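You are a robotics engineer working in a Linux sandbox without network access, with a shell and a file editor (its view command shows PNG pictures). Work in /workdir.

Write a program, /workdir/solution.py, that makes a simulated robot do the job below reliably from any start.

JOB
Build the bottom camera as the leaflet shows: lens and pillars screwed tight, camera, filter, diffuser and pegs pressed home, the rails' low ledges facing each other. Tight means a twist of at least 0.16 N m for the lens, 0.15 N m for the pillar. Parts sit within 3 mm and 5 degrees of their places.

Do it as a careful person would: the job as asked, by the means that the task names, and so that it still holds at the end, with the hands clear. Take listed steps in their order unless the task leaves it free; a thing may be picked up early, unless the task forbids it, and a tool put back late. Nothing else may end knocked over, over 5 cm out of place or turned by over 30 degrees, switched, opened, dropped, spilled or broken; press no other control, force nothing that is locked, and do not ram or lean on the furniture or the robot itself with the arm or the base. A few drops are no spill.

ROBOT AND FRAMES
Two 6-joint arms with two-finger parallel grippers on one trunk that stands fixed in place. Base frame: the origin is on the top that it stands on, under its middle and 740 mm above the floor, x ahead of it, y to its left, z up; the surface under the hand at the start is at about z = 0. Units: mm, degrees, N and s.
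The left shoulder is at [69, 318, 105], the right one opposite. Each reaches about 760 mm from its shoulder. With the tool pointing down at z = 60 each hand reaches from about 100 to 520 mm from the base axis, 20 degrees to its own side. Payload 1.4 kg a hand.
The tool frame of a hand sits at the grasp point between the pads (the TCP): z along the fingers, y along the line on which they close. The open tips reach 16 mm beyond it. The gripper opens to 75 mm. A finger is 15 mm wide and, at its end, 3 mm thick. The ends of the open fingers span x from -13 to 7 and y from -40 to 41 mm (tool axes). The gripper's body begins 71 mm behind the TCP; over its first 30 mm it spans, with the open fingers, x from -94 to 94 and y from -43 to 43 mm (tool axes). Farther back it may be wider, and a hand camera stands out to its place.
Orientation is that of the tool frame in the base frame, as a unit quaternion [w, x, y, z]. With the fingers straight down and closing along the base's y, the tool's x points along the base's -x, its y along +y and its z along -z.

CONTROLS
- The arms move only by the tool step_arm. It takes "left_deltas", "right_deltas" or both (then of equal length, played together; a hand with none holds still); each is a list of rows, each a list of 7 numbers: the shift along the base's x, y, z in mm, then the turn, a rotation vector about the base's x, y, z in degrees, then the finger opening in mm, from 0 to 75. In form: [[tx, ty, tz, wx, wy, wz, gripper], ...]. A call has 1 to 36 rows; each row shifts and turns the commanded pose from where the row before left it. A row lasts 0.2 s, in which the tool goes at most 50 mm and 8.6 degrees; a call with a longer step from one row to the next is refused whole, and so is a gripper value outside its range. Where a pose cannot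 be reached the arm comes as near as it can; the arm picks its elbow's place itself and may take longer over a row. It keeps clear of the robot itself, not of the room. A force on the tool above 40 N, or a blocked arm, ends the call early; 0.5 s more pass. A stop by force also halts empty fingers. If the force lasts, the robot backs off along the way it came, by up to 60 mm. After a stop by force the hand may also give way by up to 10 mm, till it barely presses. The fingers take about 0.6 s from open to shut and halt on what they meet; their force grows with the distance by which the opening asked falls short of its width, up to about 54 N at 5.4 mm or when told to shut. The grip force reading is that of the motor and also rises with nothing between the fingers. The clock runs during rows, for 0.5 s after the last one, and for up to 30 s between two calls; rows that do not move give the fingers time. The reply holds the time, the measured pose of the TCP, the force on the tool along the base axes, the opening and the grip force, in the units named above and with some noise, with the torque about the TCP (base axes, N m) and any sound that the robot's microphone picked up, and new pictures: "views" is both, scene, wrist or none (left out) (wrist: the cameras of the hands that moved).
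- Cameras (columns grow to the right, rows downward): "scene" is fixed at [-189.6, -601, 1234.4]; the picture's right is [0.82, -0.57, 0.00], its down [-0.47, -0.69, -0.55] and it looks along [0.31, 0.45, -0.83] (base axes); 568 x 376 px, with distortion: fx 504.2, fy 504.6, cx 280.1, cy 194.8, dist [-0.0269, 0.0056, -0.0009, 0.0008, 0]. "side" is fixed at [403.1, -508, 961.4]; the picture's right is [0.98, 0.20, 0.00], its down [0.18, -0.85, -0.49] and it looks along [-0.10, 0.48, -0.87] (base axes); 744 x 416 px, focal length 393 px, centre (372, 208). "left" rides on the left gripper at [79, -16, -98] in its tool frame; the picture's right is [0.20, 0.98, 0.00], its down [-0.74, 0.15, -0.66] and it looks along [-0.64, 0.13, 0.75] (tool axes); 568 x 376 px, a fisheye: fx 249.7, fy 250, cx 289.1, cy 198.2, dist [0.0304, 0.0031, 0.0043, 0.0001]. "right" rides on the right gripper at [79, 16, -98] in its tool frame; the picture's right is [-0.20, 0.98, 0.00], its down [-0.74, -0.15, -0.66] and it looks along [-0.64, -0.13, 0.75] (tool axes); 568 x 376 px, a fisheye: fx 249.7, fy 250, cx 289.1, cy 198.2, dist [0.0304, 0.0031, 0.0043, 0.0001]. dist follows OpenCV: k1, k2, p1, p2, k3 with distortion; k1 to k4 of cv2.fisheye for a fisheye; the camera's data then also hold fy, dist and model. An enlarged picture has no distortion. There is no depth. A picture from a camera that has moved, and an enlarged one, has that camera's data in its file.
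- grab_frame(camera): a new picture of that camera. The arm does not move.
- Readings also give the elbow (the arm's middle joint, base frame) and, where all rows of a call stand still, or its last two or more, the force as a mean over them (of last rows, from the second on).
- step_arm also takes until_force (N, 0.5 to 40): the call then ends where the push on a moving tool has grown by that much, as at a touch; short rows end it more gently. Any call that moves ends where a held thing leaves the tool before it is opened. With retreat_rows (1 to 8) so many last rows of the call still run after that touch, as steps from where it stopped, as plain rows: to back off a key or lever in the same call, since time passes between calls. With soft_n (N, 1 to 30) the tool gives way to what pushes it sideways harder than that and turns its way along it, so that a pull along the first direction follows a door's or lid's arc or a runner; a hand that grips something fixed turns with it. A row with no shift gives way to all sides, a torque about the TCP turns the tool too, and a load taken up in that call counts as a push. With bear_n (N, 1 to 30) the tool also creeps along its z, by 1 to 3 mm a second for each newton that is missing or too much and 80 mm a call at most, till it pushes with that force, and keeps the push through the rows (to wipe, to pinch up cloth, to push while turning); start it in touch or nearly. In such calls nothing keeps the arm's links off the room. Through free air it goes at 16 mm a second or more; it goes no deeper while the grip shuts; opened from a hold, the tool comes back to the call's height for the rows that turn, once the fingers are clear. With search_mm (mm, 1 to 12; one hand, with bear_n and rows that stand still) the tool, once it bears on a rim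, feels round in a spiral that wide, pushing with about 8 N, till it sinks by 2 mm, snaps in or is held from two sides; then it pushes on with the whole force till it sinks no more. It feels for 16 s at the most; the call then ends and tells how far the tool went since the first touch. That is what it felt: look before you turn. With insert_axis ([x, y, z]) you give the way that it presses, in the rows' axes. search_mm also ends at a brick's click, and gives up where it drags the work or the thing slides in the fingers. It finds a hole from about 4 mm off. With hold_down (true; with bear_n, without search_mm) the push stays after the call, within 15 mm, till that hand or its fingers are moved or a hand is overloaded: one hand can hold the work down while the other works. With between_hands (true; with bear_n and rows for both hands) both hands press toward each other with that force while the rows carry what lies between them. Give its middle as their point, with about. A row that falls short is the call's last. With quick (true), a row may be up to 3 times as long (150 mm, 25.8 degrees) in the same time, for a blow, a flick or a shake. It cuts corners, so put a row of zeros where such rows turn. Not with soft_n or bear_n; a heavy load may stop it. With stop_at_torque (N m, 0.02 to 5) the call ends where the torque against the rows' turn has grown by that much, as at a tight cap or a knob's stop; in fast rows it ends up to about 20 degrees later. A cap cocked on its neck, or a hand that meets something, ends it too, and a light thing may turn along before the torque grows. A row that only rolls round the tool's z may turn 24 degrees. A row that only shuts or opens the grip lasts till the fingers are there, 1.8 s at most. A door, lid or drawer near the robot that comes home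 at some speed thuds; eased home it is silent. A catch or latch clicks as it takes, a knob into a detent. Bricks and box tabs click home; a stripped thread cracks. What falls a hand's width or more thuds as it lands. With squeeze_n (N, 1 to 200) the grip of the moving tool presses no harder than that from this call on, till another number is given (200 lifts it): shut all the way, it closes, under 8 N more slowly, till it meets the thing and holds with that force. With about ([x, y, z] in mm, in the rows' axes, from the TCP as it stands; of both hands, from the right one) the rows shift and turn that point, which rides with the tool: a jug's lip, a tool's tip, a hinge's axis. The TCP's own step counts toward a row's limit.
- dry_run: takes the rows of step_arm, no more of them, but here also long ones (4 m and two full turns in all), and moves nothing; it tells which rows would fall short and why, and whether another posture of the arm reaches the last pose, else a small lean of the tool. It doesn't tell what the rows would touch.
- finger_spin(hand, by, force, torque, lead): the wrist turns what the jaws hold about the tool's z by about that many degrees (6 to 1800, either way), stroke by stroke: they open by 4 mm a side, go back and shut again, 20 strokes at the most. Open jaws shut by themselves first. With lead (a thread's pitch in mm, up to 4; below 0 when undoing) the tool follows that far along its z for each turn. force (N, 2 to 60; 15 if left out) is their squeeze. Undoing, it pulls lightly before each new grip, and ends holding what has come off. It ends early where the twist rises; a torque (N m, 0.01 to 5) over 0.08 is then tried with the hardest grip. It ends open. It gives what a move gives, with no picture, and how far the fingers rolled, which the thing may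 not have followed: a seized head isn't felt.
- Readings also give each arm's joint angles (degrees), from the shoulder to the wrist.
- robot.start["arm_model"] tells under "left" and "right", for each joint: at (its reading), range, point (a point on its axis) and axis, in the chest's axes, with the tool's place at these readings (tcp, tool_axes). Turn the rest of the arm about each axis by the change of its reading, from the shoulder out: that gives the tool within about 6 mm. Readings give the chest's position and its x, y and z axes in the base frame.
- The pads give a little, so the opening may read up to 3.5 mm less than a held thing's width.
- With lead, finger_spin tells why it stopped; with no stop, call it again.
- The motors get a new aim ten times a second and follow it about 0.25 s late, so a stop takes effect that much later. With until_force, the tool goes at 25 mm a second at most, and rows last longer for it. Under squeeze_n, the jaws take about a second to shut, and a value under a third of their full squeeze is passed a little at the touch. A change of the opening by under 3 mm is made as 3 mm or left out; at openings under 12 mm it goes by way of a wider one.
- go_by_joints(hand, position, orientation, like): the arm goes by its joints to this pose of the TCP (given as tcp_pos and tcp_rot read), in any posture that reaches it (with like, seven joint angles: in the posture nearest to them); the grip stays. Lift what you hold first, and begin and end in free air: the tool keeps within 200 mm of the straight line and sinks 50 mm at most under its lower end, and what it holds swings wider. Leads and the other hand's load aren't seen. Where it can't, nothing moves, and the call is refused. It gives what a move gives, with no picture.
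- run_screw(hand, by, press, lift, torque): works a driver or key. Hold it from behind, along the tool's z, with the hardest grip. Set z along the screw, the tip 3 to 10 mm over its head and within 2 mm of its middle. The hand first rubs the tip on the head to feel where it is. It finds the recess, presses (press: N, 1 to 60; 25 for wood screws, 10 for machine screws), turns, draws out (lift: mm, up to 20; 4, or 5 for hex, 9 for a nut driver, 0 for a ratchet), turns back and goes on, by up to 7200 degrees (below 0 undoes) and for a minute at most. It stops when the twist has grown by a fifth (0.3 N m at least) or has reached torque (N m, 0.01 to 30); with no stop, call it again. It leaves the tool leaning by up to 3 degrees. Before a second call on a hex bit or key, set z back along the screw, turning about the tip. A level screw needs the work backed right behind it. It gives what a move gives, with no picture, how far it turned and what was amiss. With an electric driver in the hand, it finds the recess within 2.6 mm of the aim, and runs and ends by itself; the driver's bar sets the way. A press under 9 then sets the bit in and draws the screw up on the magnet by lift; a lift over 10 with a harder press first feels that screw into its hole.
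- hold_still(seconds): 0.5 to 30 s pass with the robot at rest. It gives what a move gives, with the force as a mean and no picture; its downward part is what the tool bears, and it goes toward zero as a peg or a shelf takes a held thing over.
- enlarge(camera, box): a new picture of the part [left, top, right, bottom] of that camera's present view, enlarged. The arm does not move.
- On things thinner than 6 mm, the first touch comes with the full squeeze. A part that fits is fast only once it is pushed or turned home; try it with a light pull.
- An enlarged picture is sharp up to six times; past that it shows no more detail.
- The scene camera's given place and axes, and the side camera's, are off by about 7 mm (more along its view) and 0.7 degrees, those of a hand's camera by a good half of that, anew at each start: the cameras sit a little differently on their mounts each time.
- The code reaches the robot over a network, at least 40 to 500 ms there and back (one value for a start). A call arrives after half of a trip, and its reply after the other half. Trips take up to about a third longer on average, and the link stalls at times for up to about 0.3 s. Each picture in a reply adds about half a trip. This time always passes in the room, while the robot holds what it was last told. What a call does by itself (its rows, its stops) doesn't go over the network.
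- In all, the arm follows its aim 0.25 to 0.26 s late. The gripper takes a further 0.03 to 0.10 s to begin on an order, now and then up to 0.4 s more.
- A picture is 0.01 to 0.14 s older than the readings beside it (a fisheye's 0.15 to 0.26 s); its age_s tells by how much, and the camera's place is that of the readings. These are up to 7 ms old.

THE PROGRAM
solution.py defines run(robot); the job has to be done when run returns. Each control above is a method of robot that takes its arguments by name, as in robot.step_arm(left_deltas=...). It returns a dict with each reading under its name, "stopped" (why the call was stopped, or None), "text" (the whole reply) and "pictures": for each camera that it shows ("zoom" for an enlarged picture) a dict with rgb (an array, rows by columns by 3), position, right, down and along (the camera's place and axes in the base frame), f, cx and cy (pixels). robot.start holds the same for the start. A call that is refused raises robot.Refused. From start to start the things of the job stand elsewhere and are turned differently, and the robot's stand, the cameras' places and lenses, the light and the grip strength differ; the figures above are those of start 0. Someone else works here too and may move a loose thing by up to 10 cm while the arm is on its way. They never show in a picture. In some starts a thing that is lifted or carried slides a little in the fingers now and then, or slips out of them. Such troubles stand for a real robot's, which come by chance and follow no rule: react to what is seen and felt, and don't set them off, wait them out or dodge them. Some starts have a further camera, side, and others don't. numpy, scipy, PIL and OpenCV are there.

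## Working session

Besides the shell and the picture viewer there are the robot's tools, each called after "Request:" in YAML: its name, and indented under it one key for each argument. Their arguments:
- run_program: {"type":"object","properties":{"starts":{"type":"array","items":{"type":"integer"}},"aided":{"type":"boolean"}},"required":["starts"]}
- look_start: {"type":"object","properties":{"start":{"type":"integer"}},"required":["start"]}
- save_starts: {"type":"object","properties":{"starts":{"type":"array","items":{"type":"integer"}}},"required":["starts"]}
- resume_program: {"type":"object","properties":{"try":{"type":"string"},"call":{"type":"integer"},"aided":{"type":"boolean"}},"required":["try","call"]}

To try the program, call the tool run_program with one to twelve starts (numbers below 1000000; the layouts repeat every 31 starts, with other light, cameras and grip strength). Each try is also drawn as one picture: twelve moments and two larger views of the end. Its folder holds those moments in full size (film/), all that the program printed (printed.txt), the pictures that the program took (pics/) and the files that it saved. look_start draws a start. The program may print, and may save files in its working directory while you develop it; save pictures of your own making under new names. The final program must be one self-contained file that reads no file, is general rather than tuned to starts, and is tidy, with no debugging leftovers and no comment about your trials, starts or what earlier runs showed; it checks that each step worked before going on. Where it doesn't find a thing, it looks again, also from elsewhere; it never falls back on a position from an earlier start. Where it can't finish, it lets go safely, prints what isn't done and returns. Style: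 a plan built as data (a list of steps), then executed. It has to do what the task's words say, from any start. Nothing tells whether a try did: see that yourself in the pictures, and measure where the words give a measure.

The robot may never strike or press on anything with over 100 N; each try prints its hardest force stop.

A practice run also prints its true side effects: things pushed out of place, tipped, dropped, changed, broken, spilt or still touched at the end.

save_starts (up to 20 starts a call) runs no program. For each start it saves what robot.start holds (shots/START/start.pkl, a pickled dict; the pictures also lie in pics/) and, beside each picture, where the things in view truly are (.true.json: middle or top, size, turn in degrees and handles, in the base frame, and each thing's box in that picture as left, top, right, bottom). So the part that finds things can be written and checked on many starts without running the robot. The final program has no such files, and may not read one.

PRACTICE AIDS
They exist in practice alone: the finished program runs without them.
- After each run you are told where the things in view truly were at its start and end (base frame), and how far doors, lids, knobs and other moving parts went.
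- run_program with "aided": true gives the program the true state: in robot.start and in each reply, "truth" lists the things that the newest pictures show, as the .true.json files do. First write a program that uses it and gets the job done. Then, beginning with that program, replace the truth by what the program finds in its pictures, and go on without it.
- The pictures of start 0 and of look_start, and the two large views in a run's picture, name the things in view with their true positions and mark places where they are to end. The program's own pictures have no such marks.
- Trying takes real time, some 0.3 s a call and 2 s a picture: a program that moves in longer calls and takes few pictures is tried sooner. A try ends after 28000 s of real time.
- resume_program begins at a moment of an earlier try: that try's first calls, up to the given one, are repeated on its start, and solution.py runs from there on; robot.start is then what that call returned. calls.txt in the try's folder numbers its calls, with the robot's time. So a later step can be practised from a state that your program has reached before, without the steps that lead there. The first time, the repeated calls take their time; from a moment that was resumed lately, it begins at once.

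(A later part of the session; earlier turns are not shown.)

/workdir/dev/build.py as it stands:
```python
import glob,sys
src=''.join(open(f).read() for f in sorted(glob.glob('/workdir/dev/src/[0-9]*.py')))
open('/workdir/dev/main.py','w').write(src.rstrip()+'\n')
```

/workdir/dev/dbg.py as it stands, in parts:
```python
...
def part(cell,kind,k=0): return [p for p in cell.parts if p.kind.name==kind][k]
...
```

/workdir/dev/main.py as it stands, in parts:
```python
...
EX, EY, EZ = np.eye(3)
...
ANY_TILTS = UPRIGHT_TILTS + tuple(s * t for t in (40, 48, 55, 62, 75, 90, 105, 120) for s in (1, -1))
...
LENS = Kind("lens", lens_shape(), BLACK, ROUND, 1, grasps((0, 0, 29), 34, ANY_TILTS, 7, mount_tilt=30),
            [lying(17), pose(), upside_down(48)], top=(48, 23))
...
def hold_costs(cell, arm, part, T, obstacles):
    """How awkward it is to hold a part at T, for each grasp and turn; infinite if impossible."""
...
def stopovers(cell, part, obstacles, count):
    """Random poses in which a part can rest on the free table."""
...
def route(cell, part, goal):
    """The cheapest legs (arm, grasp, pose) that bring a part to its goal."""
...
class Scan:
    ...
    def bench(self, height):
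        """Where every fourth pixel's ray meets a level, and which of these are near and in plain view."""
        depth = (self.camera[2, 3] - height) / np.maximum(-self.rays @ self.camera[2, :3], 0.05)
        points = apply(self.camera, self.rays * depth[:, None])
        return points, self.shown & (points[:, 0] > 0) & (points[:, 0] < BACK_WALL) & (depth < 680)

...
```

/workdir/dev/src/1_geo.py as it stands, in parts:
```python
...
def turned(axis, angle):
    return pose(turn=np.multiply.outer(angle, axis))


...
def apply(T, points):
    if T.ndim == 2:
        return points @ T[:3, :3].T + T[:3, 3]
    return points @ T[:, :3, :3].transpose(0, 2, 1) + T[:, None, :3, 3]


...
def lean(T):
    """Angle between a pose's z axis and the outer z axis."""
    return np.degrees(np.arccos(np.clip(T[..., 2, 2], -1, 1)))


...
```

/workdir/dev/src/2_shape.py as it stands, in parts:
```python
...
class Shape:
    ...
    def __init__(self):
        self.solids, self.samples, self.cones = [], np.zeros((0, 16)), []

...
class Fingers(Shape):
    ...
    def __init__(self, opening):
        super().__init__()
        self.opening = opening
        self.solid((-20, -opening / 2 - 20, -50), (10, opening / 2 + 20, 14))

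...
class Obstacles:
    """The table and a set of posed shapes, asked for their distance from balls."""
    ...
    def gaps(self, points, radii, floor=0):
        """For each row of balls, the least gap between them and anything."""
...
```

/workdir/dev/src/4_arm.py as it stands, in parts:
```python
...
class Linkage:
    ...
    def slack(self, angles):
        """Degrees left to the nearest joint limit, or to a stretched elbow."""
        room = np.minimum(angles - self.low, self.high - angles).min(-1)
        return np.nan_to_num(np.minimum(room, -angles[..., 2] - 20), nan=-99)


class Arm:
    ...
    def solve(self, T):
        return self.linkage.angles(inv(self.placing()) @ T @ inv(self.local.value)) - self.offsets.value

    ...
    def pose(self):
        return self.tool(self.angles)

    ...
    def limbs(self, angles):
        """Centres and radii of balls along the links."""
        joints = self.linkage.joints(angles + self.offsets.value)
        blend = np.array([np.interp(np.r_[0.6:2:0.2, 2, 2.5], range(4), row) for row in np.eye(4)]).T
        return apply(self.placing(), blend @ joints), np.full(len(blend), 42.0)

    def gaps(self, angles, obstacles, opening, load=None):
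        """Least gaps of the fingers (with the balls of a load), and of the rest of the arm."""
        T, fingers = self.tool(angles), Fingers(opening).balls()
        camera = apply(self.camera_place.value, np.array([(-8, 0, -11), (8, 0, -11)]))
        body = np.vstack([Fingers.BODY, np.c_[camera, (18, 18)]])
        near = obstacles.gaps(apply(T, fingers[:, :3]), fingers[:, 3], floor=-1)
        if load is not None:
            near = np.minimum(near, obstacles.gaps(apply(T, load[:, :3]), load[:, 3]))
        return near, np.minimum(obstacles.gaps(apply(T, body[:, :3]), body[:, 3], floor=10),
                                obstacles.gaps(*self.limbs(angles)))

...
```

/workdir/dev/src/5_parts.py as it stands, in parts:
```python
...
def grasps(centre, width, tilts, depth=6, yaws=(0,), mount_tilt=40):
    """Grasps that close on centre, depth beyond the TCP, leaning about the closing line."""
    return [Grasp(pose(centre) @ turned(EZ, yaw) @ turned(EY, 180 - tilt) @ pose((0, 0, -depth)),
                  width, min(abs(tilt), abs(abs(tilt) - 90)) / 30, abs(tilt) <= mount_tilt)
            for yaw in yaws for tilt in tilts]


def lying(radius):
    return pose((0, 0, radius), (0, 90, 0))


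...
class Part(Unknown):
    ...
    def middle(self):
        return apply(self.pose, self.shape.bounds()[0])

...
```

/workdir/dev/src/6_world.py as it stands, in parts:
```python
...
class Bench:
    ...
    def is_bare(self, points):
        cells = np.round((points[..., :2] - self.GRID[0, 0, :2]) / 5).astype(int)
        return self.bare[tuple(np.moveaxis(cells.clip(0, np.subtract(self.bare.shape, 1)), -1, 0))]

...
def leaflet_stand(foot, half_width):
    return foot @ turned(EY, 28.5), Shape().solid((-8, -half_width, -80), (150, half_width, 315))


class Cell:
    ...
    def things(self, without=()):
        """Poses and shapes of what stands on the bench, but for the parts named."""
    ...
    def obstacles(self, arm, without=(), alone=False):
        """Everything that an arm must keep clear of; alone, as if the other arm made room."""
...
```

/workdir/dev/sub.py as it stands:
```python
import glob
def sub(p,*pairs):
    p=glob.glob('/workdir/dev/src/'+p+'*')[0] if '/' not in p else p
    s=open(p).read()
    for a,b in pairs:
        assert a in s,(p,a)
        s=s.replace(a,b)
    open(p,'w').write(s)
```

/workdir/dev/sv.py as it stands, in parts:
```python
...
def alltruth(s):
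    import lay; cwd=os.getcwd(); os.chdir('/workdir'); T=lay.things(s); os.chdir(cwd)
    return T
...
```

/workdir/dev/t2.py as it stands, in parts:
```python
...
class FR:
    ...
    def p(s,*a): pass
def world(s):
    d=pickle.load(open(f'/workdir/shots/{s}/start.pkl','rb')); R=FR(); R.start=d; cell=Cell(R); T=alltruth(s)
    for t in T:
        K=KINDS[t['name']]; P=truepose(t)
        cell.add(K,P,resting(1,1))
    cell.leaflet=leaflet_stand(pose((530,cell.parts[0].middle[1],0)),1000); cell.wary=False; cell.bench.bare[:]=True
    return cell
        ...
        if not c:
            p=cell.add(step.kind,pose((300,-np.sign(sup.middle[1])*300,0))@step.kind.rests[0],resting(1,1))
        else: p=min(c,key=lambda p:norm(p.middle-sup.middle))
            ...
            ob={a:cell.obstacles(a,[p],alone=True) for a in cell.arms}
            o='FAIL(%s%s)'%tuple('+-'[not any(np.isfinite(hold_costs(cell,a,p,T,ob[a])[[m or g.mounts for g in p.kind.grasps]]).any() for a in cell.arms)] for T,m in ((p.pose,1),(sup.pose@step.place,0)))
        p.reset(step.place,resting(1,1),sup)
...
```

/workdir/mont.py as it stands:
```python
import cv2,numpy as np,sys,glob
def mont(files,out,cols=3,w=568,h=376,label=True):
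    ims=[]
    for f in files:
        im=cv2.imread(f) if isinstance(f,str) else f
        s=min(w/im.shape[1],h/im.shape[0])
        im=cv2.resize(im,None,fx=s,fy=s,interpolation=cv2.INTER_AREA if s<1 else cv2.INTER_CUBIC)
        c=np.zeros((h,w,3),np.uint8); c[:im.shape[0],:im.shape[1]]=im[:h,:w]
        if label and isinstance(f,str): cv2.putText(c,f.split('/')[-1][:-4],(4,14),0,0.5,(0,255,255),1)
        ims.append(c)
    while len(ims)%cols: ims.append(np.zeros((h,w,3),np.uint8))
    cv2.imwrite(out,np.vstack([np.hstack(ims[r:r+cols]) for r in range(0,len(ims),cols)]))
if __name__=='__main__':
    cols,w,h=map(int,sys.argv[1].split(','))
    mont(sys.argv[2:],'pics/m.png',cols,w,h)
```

```bash
cd /workdir/dev; sed -i 's/\[\[m or g.mounts/[[bool(m) or g.mounts/' t2.py; cat > t3.py <<'E'
from t2 import *
cell=world(0); p=part(cell,'lens'); ob={a:cell.obstacles(a,[p],alone=True) for a in cell.arms}
tilts=ANY_TILTS
for name,T in [('lying r',pose((300,-300,0))@turned(EZ,y)@LENS.rests[0]) for y in (0,180)]+[('up',pose((x,-300,0))) for x in (300,420,520)]:
    print(name,{t:round(c,1) for t,c in zip(tilts,hold_costs(cell,cell.arms[1],p,T,ob[cell.arms[1]]).min(1).tolist()) if np.isfinite(c)})
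E
python t3.py; sed -i 's/floor=10)/floor=0)/' src/4_arm.py; python build.py; python t3.py
```

```text
lying r {75: 1.5, 90: 0.0, 105: 0.5, 120: 1.0}
lying r {-75: 1.2, -90: 0.0, -105: 0.7}
up {0: 0.0, 10: 0.3, -10: 0.3, 20: 0.7, -20: 0.8, 30: 1.0, -30: 1.3, 40: 1.4, -40: 2.1, 48: 2.5}
up {0: 0.0, 10: 0.3, -10: 0.4, 20: 0.7, -20: 0.8, 30: 1.0, -30: 1.4, 40: 1.3, -40: 2.1, 48: 2.1}
up {30: 1.2, 40: 1.6, 48: 2.1}
lying r {75: 1.5, 90: 0.0, 105: 0.5, 120: 1.0}
lying r {-75: 1.2, -90: 0.0, -105: 0.7}
up {0: 0.0, 10: 0.3, -10: 0.3, 20: 0.7, -20: 0.8, 30: 1.0, -30: 1.3, 40: 1.4, -40: 2.1, 48: 1.8}
up {0: 0.0, 10: 0.3, -10: 0.4, 20: 0.7, -20: 0.8, 30: 1.0, -30: 1.4, 40: 1.3, -40: 2.1, 48: 1.4}
up {30: 1.2, 40: 1.6, 48: 1.6}
```

```bash
cd /workdir/dev; grep -h "ROUTE" ../runs/0[12]*/log.txt | cut -c1-260 | sort -u | head -20; cat > t3.py <<'E'
from t2 import *
cell=world(0); p=part(cell,'lens'); a=cell.arms[1]; cell.parts=[p]; ob=cell.obstacles(a,[p],alone=True)
for name,T in [('lying r',pose((400,-300,0))@turned(EZ,y)@LENS.rests[0]) for y in (0,180)]+[('up',pose((x,-300,0))@turned(EZ,y)) for x in (400,) for y in (0,180)]:
  for g,t in zip(LENS.grasps,ANY_TILTS):
    if abs(t) in (48,55,62):
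        tool=T@g.tool; q=a.solve(tool[None]); 
        if a.linkage.slack(q)[0]>0: print(name,t,a.linkage.slack(q),a.gaps(q,ob,47),q)
E
python t3.py
```

```text
[116 183] ROUTE [('left', 13, array([136., -54.,   0.,   0.,   0., -17.])), ('left', 1, array([267., 201.,  14.,   0.,  -0., -90.]))] 8.9 1.6
[116 183] ROUTE [('left', 18, array([216., -30.,  17., -93.,  50.,  93.])), ('left', 8, array([ 157.,  428.,    0.,   -0.,   -0., -154.])), ('left', 1, array([320., 129.,  55.,   0.,  -0., -90.]))] 16.3 3.6
[116 183] ROUTE [('left', 18, array([216., -30.,  17., -93.,  50.,  93.])), ('left', 8, array([ 157.,  428.,    0.,   -0.,   -0., -154.])), ('left', 1, array([320., 129.,  55.,   0.,  -0., -90.]))] 16.3 3.9
[116 183] ROUTE lens [('left', 18, array([216., -30.,  17., -93.,  50.,  93.])), ('left', 8, array([ 157.,  428.,    0.,   -0.,   -0., -154.])), ('left', 1, array([320., 129.,  55.,   0.,  -0., -90.]))] 16.3
[116 183] ROUTE pillar [('left', 13, array([136., -54.,   0.,   0.,   0., -17.])), ('left', 3, array([374.,  56.,  14.,   0.,  -0., -90.]))] 9.9
[182 310] ROUTE pillar [('left', 11, array([382., 282.,   0.,   0.,   0., 113.])), ('left', 1, array([267.,  57.,  14.,  -0.,  -0., -90.]))] 10.1
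[190 317] ROUTE [('left', 13, array([211.,  -9.,   0.,   0.,   0.,  64.])), ('left', 1, array([267., 201.,  14.,   0.,  -0., -90.]))] 9.0 1.8
[248 437] ROUTE pillar [('left', 12, array([ 257.,  302.,    0.,   -0.,   -0., -115.])), ('left', 1, array([267., 201.,  14.,  -0.,  -0., -90.]))] 11.5
[264 497] ROUTE filter [('left', 3, array([320., 129.,  96.,  -1.,  -1., -45.]))] 3.6
[284 533] ROUTE [('left', 17, array([ 205.,   39.,   17.,  102.,   41., -102.])), ('right', 8, array([129., -87.,   0.,   0.,   0., 173.])), ('left', 1, array([321., 129.,  56.,  -0.,   0., -90.]))] 16.7 3.3
[292 546] ROUTE pillar [('left', 13, array([399., 298.,   0.,   0.,   0.,  -1.])), ('left', 3, array([375.,  57.,  14.,   0.,  -0., -90.]))] 9.9
[293 576] ROUTE filter [('left', 3, array([321., 128.,  94.,  -0.,   1., -45.]))] 3.5
[296 521] ROUTE pillar [('left', 10, array([211., 442.,   0.,   0.,   0., -68.])), ('left', 1, array([375., 201.,  14.,  -0.,  -0., -90.]))] 12.1
[315 582] ROUTE pillar [('left', 13, array([ 123., -120.,    0.,   -0.,   -0., -130.])), ('left', 3, array([375.,  57.,  14.,   0.,  -0., -90.]))] 10.2
[322 628] ROUTE pillar [('left', 13, array([ 202., -105.,    0.,    0.,    0.,  106.])), ('left', 3, array([374.,  56.,  14.,   0.,  -0., -90.]))] 9.9
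[363 654] ROUTE plate [('left', 13, array([321., 129.,  99.,  -0.,  -0., -90.]))] 4.0
[369 664] ROUTE plate [('left', 13, array([321., 129.,  99.,  -0.,  -0., -90.]))] 4.0
[375 672] ROUTE plate [('left', 13, array([321., 129.,  99.,  -0.,  -0., -90.]))] 4.0
[436 842] ROUTE pillar [('left', 11, array([170., -41.,   0.,   0.,   0.,  16.])), ('left', 1, array([267.,  57.,  14.,   0.,  -0., -90.]))] 10.0
[455 921] ROUTE pillar [('left', 11, array([160., -46.,   0.,   0.,   0., -12.])), ('left', 1, array([267.,  57.,  14.,   0.,  -0., -90.]))] 10.0
up 48 [28.17] (array([19.73]), array([21.86])) [[  -0.    100.   -133.08   81.07    0.     -0.  ]]
up 55 [20.86] (array([19.98]), array([4.35])) [[  -0.    102.18 -140.39   93.21    0.     -0.  ]]
up 62 [13.89] (array([20.36]), array([-13.05])) [[  -0.    102.16 -147.36  107.2     0.     -0.  ]]
```

```bash
cd /workdir/dev; cat > t3.py <<'E'
from t2 import *
cell=world(0); p=part(cell,'lens'); a=cell.arms[1]; cell.parts=[p]; ob=cell.obstacles(a,[p],alone=True)
for x in (300,400):
 for name,T in [('lying r',pose((x,-300,0))@turned(EZ,y)@LENS.rests[0]) for y in (0,180)]:
  print(x,{t:round(c,1) for t,c in zip(ANY_TILTS,hold_costs(cell,a,p,T,ob).min(1).tolist()) if np.isfinite(c)})
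cell=world(0); p=part(cell,'lens'); ob={a:cell.obstacles(a,[p],alone=True) for a in cell.arms}
S=stopovers(cell,p,ob[cell.arms[0]],200); print(len(S), [round(lean(T)) for T in S[:20]], p.pose)
print([hold_costs(cell,a,p,p.pose,ob[a]).min(1) for a in cell.arms])
E
python t3.py
```

```text
300 {75: 1.5, 90: 0.0, 105: 0.5, 120: 1.0}
300 {-75: 1.2, -90: 0.0, -105: 0.7}
400 {90: 0.0, 105: 0.5, 120: 1.0}
400 {-40: 5.0, -48: 1.4, -55: 1.2, -62: 0.9, -75: 0.5, -90: 0.0, -105: 2.4}
200 [180, 90, 180, 0, 180, 0, 0, 180, 180, 180, 180, 90, 180, 90, 180, 0, 180, 0, 180, 180] [[ -0.    -0.84  -0.54 239.07]
 [  0.    -0.54   0.84 546.87]
 [ -1.     0.     0.    17.  ]
 [  0.     0.     0.     1.  ]]
[array([ inf,  inf,  inf,  inf,  inf,  inf,  inf,  inf,  inf,  inf,  inf,  inf,  inf, 2.79,  inf, 0.69,  inf, 0.  , 0.9 , 0.59, 0.61, 1.4 , 1.44]), array([inf, inf, inf, inf, inf, inf, inf, inf, inf, inf, inf, inf, inf, inf, inf, inf, inf, inf, inf, inf, inf, inf, inf])]
```

```bash
cd /workdir/dev; cat > t3.py <<'E'
from t2 import *
for s in (0,1,2):
  cell=world(s); p=part(cell,'lens'); ob={a:cell.obstacles(a,[p],alone=True) for a in cell.arms}
  S=stopovers(cell,p,ob[cell.arms[0]],300)
  C=np.array([[hold_costs(cell,a,p,T,ob[a]).min(1) for a in cell.arms] for T in S]).min(1); L=np.array([round(lean(T)) for T in S])
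  for l in (90,0,180): print(l,(L==l).sum(),dict(zip(ANY_TILTS,np.isfinite(C[L==l]).sum(0).tolist())))
  try: print([(a.side,ANY_TILTS[LENS.grasps.index(g)]) for a,g,T in route(cell,p,part(cell,'base').pose@pose(55*EZ))],route.cost)
  except Trouble as e: print(e)
E
python t3.py
```

```text
90 89 {0: 0, 10: 0, -10: 0, 20: 0, -20: 0, 30: 0, -30: 0, 40: 0, -40: 30, 48: 0, -48: 43, 55: 13, -55: 57, 62: 36, -62: 61, 75: 52, -75: 68, 90: 60, -90: 69, 105: 65, -105: 59, 120: 58, -120: 42}
0 108 {0: 107, 10: 105, -10: 107, 20: 105, -20: 108, 30: 104, -30: 108, 40: 105, -40: 96, 48: 104, -48: 0, 55: 0, -55: 0, 62: 0, -62: 0, 75: 0, -75: 0, 90: 0, -90: 0, 105: 0, -105: 0, 120: 0, -120: 0}
180 103 {0: 0, 10: 0, -10: 0, 20: 0, -20: 0, 30: 0, -30: 0, 40: 0, -40: 0, 48: 0, -48: 0, 55: 0, -55: 0, 62: 0, -62: 0, 75: 0, -75: 0, 90: 0, -90: 0, 105: 0, -105: 0, 120: 0, -120: 0}
[('left', 90), ('right', -40), ('left', 10)] 18.239642795587393
90 108 {0: 0, 10: 0, -10: 0, 20: 0, -20: 0, 30: 0, -30: 0, 40: 0, -40: 20, 48: 0, -48: 45, 55: 26, -55: 59, 62: 57, -62: 65, 75: 72, -75: 74, 90: 81, -90: 74, 105: 75, -105: 69, 120: 68, -120: 45}
0 85 {0: 79, 10: 78, -10: 84, 20: 79, -20: 85, 30: 79, -30: 85, 40: 77, -40: 79, 48: 74, -48: 0, 55: 0, -55: 0, 62: 0, -62: 0, 75: 0, -75: 0, 90: 0, -90: 0, 105: 0, -105: 0, 120: 0, -120: 0}
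180 107 {0: 0, 10: 0, -10: 0, 20: 0, -20: 0, 30: 0, -30: 0, 40: 0, -40: 0, 48: 0, -48: 0, 55: 0, -55: 0, 62: 0, -62: 0, 75: 0, -75: 0, 90: 0, -90: 0, 105: 0, -105: 0, 120: 0, -120: 0}
[('left', 120), ('right', -40), ('left', 10)] 22.51749943659335
90 90 {0: 0, 10: 0, -10: 0, 20: 0, -20: 0, 30: 0, -30: 0, 40: 0, -40: 19, 48: 0, -48: 33, 55: 17, -55: 46, 62: 46, -62: 49, 75: 66, -75: 54, 90: 71, -90: 64, 105: 70, -105: 62, 120: 62, -120: 50}
0 105 {0: 103, 10: 103, -10: 105, 20: 103, -20: 105, 30: 103, -30: 105, 40: 103, -40: 100, 48: 100, -48: 0, 55: 0, -55: 0, 62: 0, -62: 0, 75: 0, -75: 0, 90: 0, -90: 0, 105: 0, -105: 0, 120: 0, -120: 0}
180 105 {0: 0, 10: 0, -10: 0, 20: 0, -20: 0, 30: 0, -30: 0, 40: 0, -40: 0, 48: 0, -48: 0, 55: 0, -55: 0, 62: 0, -62: 0, 75: 0, -75: 0, 90: 0, -90: 0, 105: 0, -105: 0, 120: 0, -120: 0}
[('left', 120), ('right', -40), ('left', 10)] 21.114985671477328
```

```bash
cd /workdir/dev; cat > e1.py <<'E'
from sub import sub
sub('2_shape',('''    def __init__(self, posed_shapes):
        self.solids, boxes = [], []''','''    def __init__(self, posed_shapes, bench):
        self.solids, self.bench, boxes = [], bench, []'''),
('(points[..., 2] - radii).min(1) - floor)','(points[..., 2] - radii - floor).min(1))'))
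sub('4_arm',('''        return near, np.minimum(obstacles.gaps(apply(T, body[:, :3]), body[:, 3], floor=0),
                                obstacles.gaps(*self.limbs(angles)))''','''        places = apply(T, body[:, :3])
        far = obstacles.gaps(places, body[:, 3], floor=np.where(obstacles.bench.is_bare(places), 0, 14))
        return near, np.minimum(far, obstacles.gaps(*self.limbs(angles)))'''))
sub('6_world',('Obstacles(posed)','Obstacles(posed, self.bench)'))
sub('75_find',('Obstacles(cell.things([sought]))','Obstacles(cell.things([sought]), cell.bench)'))
sub('5_parts',('''grasps((0, 0, 29), 34, ANY_TILTS, 7, mount_tilt=30),
            [lying(17), pose(), upside_down(48)], top=(48, 23))''','''grasps((0, 0, 29), 34, ANY_TILTS, 7, mount_tilt=30)
            + grasps((0, 0, 33), 34, (-44, -48), 9), [lying(17), pose()], top=(48, 23))'''),
('''def upside_down(height):
    return pose((0, 0, height), (0, 180, 0))


''',''))
E
python e1.py; python build.py; sed -i 's/cell.leaflet=leaflet_stand(pose((530,cell.parts\[0\].middle\[1\],0)),1000)/cell.leaflet=leaflet_stand(pose((540,part(cell,"base").middle[1],0)),120)/; s/pose((300,-np.sign(sup.middle\[1\])\*300,0))@step.kind.rests\[0\]/pose((220,-np.sign(sup.middle[1])*640,0))@(step.kind.rests[0] if step.kind is not PEG else pose())/' t2.py
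(python t2.py 0 1 2 3 4 5 6 7 > /tmp/a.txt 2>&1 &  python t2.py 8 9 10 11 12 13 14 15 > /tmp/b.txt 2>&1; wait); cat /tmp/a.txt /tmp/b.txt | sed 's/a2[0-9][0-9]//g; s/pla1:2 //; s/cam1:. //'
```

```text
0 14 len3:15 fil1:3 pil2:9 pil2:9 pil2:11 pil2:9 rin1:6 dif1:3 peg1:2 peg1:2 peg1:2 peg1:6 rai1:8 rai2:16
1 11 len3:18 fil1:3 pil2:13 pil2:9a172 pil2:12 pil2:9 rin1:5 dif1:3 peg1:2 peg1:2 peg1:4 peg1:6 rai2:12 rai1:10
2 20 len3:18 fil1:2 pil3:14 pil2:10 pil2:10 pil2:10 rin1:7 dif2:8 peg1:2 peg1:3 peg1:3 pegFAIL(++) raiFAIL(+-) raiFAIL(+-)
3 18 len3:16 fil1:3 pil2:9 pil2:10 pil2:10 pil3:20 rin1:5 dif1:3 peg1:2 peg1:3 peg1:3 peg1:4 rai1:7 raiFAIL(++)
4 16 len3:17 fil2:9 pil3:14 pil3:14 pil3:14 pil2:9 rin1:5 dif1:2 peg1:3 peg1:2 peg1:2 peg1:2 raiFAIL(+-) raiFAIL(+-)
5 15 len3:17 fil1:3 pil2:10 pil3:15 pil3:17 pil2:13 rin1:5 dif1:2 peg1:2 peg1:3 peg1:5 peg1:6 rai2:16 rai1:8
6 31 len2:10 fil1:3 pil2:9 pil3:15 pil2:10 pil2:10 rin1:5 difFAIL(-+) peg1:3 peg1:2 peg1:4 pegFAIL(++) raiFAIL(--) raiFAIL(+-)
7 16 len3:16 fil1:3 pil2:10 pil2:14 pil2:9 pil2:11 rin1:6 dif1:3 peg1:3 peg1:2 peg1:2 peg1:4 rai2:18 rai1:7
8 15 len3:15 fil1:2 pil3:14 pil2:12 pil3:17 pil2:9 rin1:5 dif1:2 peg1:4 peg1:5 peg1:3 peg1:3 rai1:10 rai1:10
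9 20 len3:15 fil1:4 pil2:11a135 pil2:10 pil3:16 pil2:9 rin1:5 dif1:3 peg1:5 peg1:3 peg1:4 pegFAIL(++) rai2:13 rai2:16
10 19 len2:11 fil2:9 pil2:13 pil2:10 pil2:11 pil2:11 rin1:5 difFAIL(-+) peg1:2 peg1:3 peg1:4 peg1:4 raiFAIL(--) raiFAIL(+-)
11 48 len3:19 fil1:3 pil3:14 pilFAIL(-+) pil3:15 pil2:10 rinFAIL(-+) difFAIL(-+) peg1:3 peg1:2 peg1:2 pegFAIL(++) raiFAIL(-+) rai2:13
12 12 len2:11 fil1:3 pil3:14a195 pil3:14a150 pil2:9 pil2:11 rin1:5 dif1:2 peg1:3 peg1:2 peg1:3 peg1:3 raiFAIL(+-) raiFAIL(+-)
13 36 len3:20 fil1:3 pil3:14 pil3:14 pil2:10 pilFAIL(-+) rin1:6 dif1:2 peg1:2 peg1:4 peg1:3 peg1:3 raiFAIL(++) raiFAIL(+-)
14 22 len3:15 fil1:4 pil3:14 pil2:9 pil2:10 pil3:14a165 rin1:5 dif1:2 peg1:4 peg1:5 peg1:2 peg1:3 rai1:8 rai2:13
15 25 len2:12 fil1:2 pil3:14 pil2:10 pil2:9 pil2:10 pla2:7 rin1:10 dif2:7 peg1:2 peg1:2 peg1:2 pegFAIL(++) rai1:9 rai2:17
```

```bash
cd /workdir/dev; cat > t3.py <<'E'
from t2 import *
for s in range(16):
  cell=world(s); cell.leaflet=leaflet_stand(pose((1540,0,0)),120); o=[]
  for p in cell.parts:
    if not p.kind.grasps: continue
    c=min(hold_costs(cell,a,p,p.pose,cell.obstacles(a,[p],alone=True)).min() for a in cell.arms)
    if c>3: o.append((p.kind.name,p.middle[:2].round().tolist(),round(min(norm(p.middle[:2]-a.linkage.foot[:2]) for a in cell.arms)),round(float(c),1)))
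  b=part(cell,'base'); 
  print(s,'base',b.middle[:2].round(),[(round(norm(d)),round((np.degrees(np.arctan2(d[1],d[0])-np.arctan2(b.pose[1,0],b.pose[0,0]))+90)%180-90)) for d in [b.middle[:2]-a.linkage.foot[:2] for a in cell.arms]],o)
E
python t3.py
```

```text
0 base [321. 129.] [(312, 57), (502, -31)] []
1 base [191. 133.] [(212, 48), (452, -7)] []
2 base [323. 250.] [(268, 79), (610, -26)] []
3 base [214. 118.] [(238, -74), (446, 46)] [('pillar', [566.0, 435.0], 524, 5.9)]
4 base [ 364. -287.] [(661, 37), (304, -78)] []
5 base [329. -98.] [(480, 30), (336, -57)] [('pillar', [585.0, 276.0], 525, 3.3)]
6 base [ 371. -281.] [(659, 44), (311, -70)] [('rail', [145.0, -233.0], 108, inf), ('diffuser', [603.0, -542.0], 594, inf)]
7 base [336.  86.] [(349, -41), (475, 51)] []
8 base [ 299. -149.] [(509, 30), (283, -56)] [('pillar', [608.0, 142.0], 570, 3.7)]
9 base [ 239. -211.] [(541, -70), (200, 27)] []
10 base [ 323. -266.] [(624, 22), (265, -86)] [('diffuser', [520.0, -672.0], 592, inf)]
11 base [ 400. -208.] [(611, 74), (352, -35)] [('ring light', [676.0, -484.0], 643, inf), ('lens', [6.0, -165.0], 145, 3.4), ('pillar', [279.0, 152.0], 264, inf), ('diffuser', [714.0, -250.0], 656, inf)]
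12 base [190. -51.] [(374, -65), (281, 67)] []
13 base [ 258. -215.] [(552, -6), (216, 86)] [('pillar', [566.0, 42.0], 568, inf)]
14 base [371. -58.] [(474, 42), (394, -51)] []
15 base [334. 174.] [(302, 51), (548, -44)] []
```

```bash
cd /workdir/dev; cat > t3.py <<'E'
from t2 import *
import collections
D=collections.defaultdict(list)
for s in range(16):
  for t in alltruth(s):
    r=min(norm(np.subtract(t['centre'][:2],(60,y))) for y in (300,-300)); D[t['name']].append(round(r))
for k,v in D.items(): v=sorted(v); print(k,v[:4],v[-6:])
cell=world(0); a=cell.arms[0]; print(a.linkage.low,a.linkage.high,a.linkage.lengths,a.linkage.wrist,a.linkage.shoulder)
rs=np.arange(100,760,5.)
for z in (20,45,168,183,193,213):
  o=[]
  for l in (0,5,10,15,20,30,40,50,60):
    T=pose(np.c_[60+rs,300+0*rs,z+0*rs])@turned(EY,-l)@turned(EY,180)
    o.append((l,*[int(rs[k].max()) if (k:=a.linkage.slack(a.solve(T@turned(EZ,y)))>3).any() else 0 for y in (0,90)]))
  print(z,o)
E
python t3.py; cd ..; python lay.py > /dev/null
```

```text
camera base [200, 212, 215, 238] [312, 312, 336, 349, 352, 394]
carrier plate [203, 204, 206, 207] [333, 356, 365, 369, 373, 406]
ring light [165, 174, 175, 195] [326, 458, 461, 470, 552, 643]
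board rail [108, 148, 180, 237] [492, 493, 495, 498, 511, 515]
camera [124, 167, 211, 214] [300, 312, 313, 367, 374, 431]
lens [145, 190, 199, 212] [398, 411, 441, 537, 545, 552]
lens filter [135, 205, 214, 256] [357, 404, 450, 471, 487, 510]
pillar [100, 123, 141, 145] [524, 526, 552, 552, 568, 570]
diffuser ring [354, 383, 401, 441] [511, 522, 534, 592, 594, 656]
brass peg [166, 216, 265, 297] [445, 453, 455, 464, 485, 493]
[-173.01  -28.01 -161.23  -11.76  -88.   -118.01] [147.99 177.99  11.77 164.24  88.   117.99] [264.1  252.23  74.07] [ -44.1    -0.01 -166.28] [ 19.95 104.8 ]
20 [(0, 455, 495), (5, 475, 520), (10, 495, 540), (15, 520, 560), (20, 540, 585), (30, 585, 625), (40, 630, 665), (50, 670, 700), (60, 705, 730)]
45 [(0, 445, 490), (5, 465, 510), (10, 485, 530), (15, 510, 555), (20, 530, 575), (30, 575, 620), (40, 620, 660), (50, 665, 695), (60, 700, 725)]
168 [(0, 0, 0), (5, 335, 385), (10, 390, 445), (15, 435, 490), (20, 465, 515), (30, 510, 565), (40, 565, 610), (50, 610, 655), (60, 660, 695)]
183 [(0, 0, 0), (5, 275, 340), (10, 360, 420), (15, 415, 470), (20, 450, 500), (30, 500, 555), (40, 555, 605), (50, 605, 650), (60, 650, 690)]
193 [(0, 0, 0), (5, 0, 0), (10, 335, 395), (15, 400, 455), (20, 445, 495), (30, 495, 545), (40, 545, 595), (50, 595, 645), (60, 645, 685)]
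213 [(0, 0, 0), (5, 0, 0), (10, 0, 0), (15, 355, 420), (20, 415, 475), (30, 475, 530), (40, 530, 585), (50, 585, 630), (60, 635, 675)]
```

View /workdir/pics/lay.png

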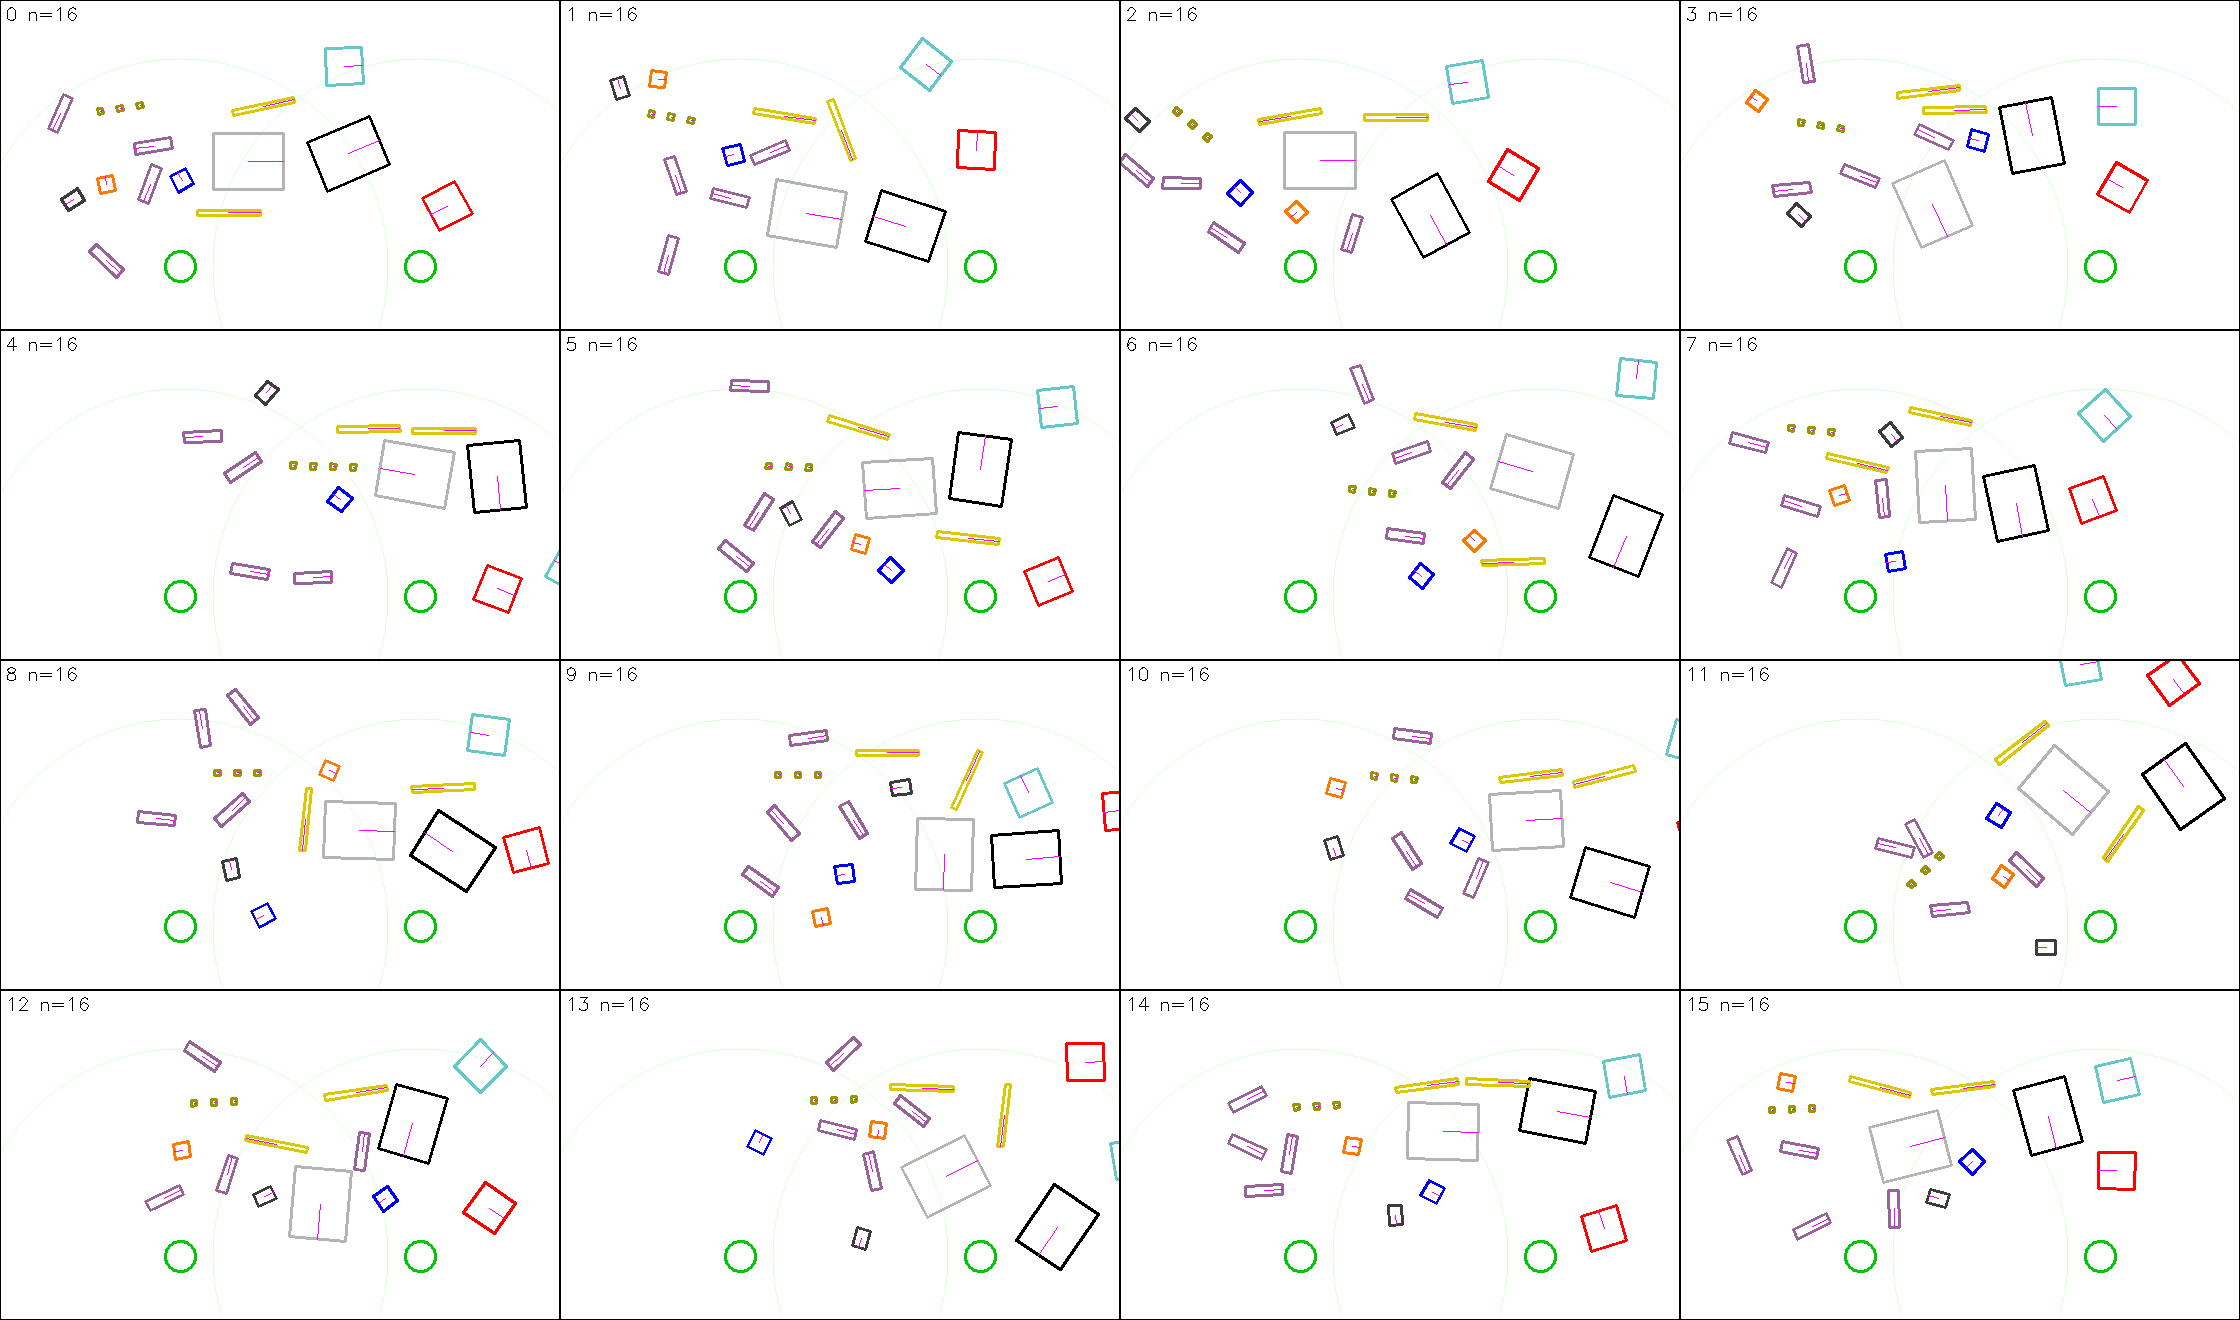

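```bash
cd /workdir; ls shots/11/pics; python mont.py 3,568,376 $(for s in 8 9 10 11 12 13 14 15 2; do ls shots/$s/pics/*scene.png; done)
```

```text
000_left.json
000_left.png
000_left.true.json
000_right.json
000_right.png
000_right.true.json
000_scene.json
000_scene.png
000_scene.true.json
000_side.json
000_side.png
000_side.true.json
```

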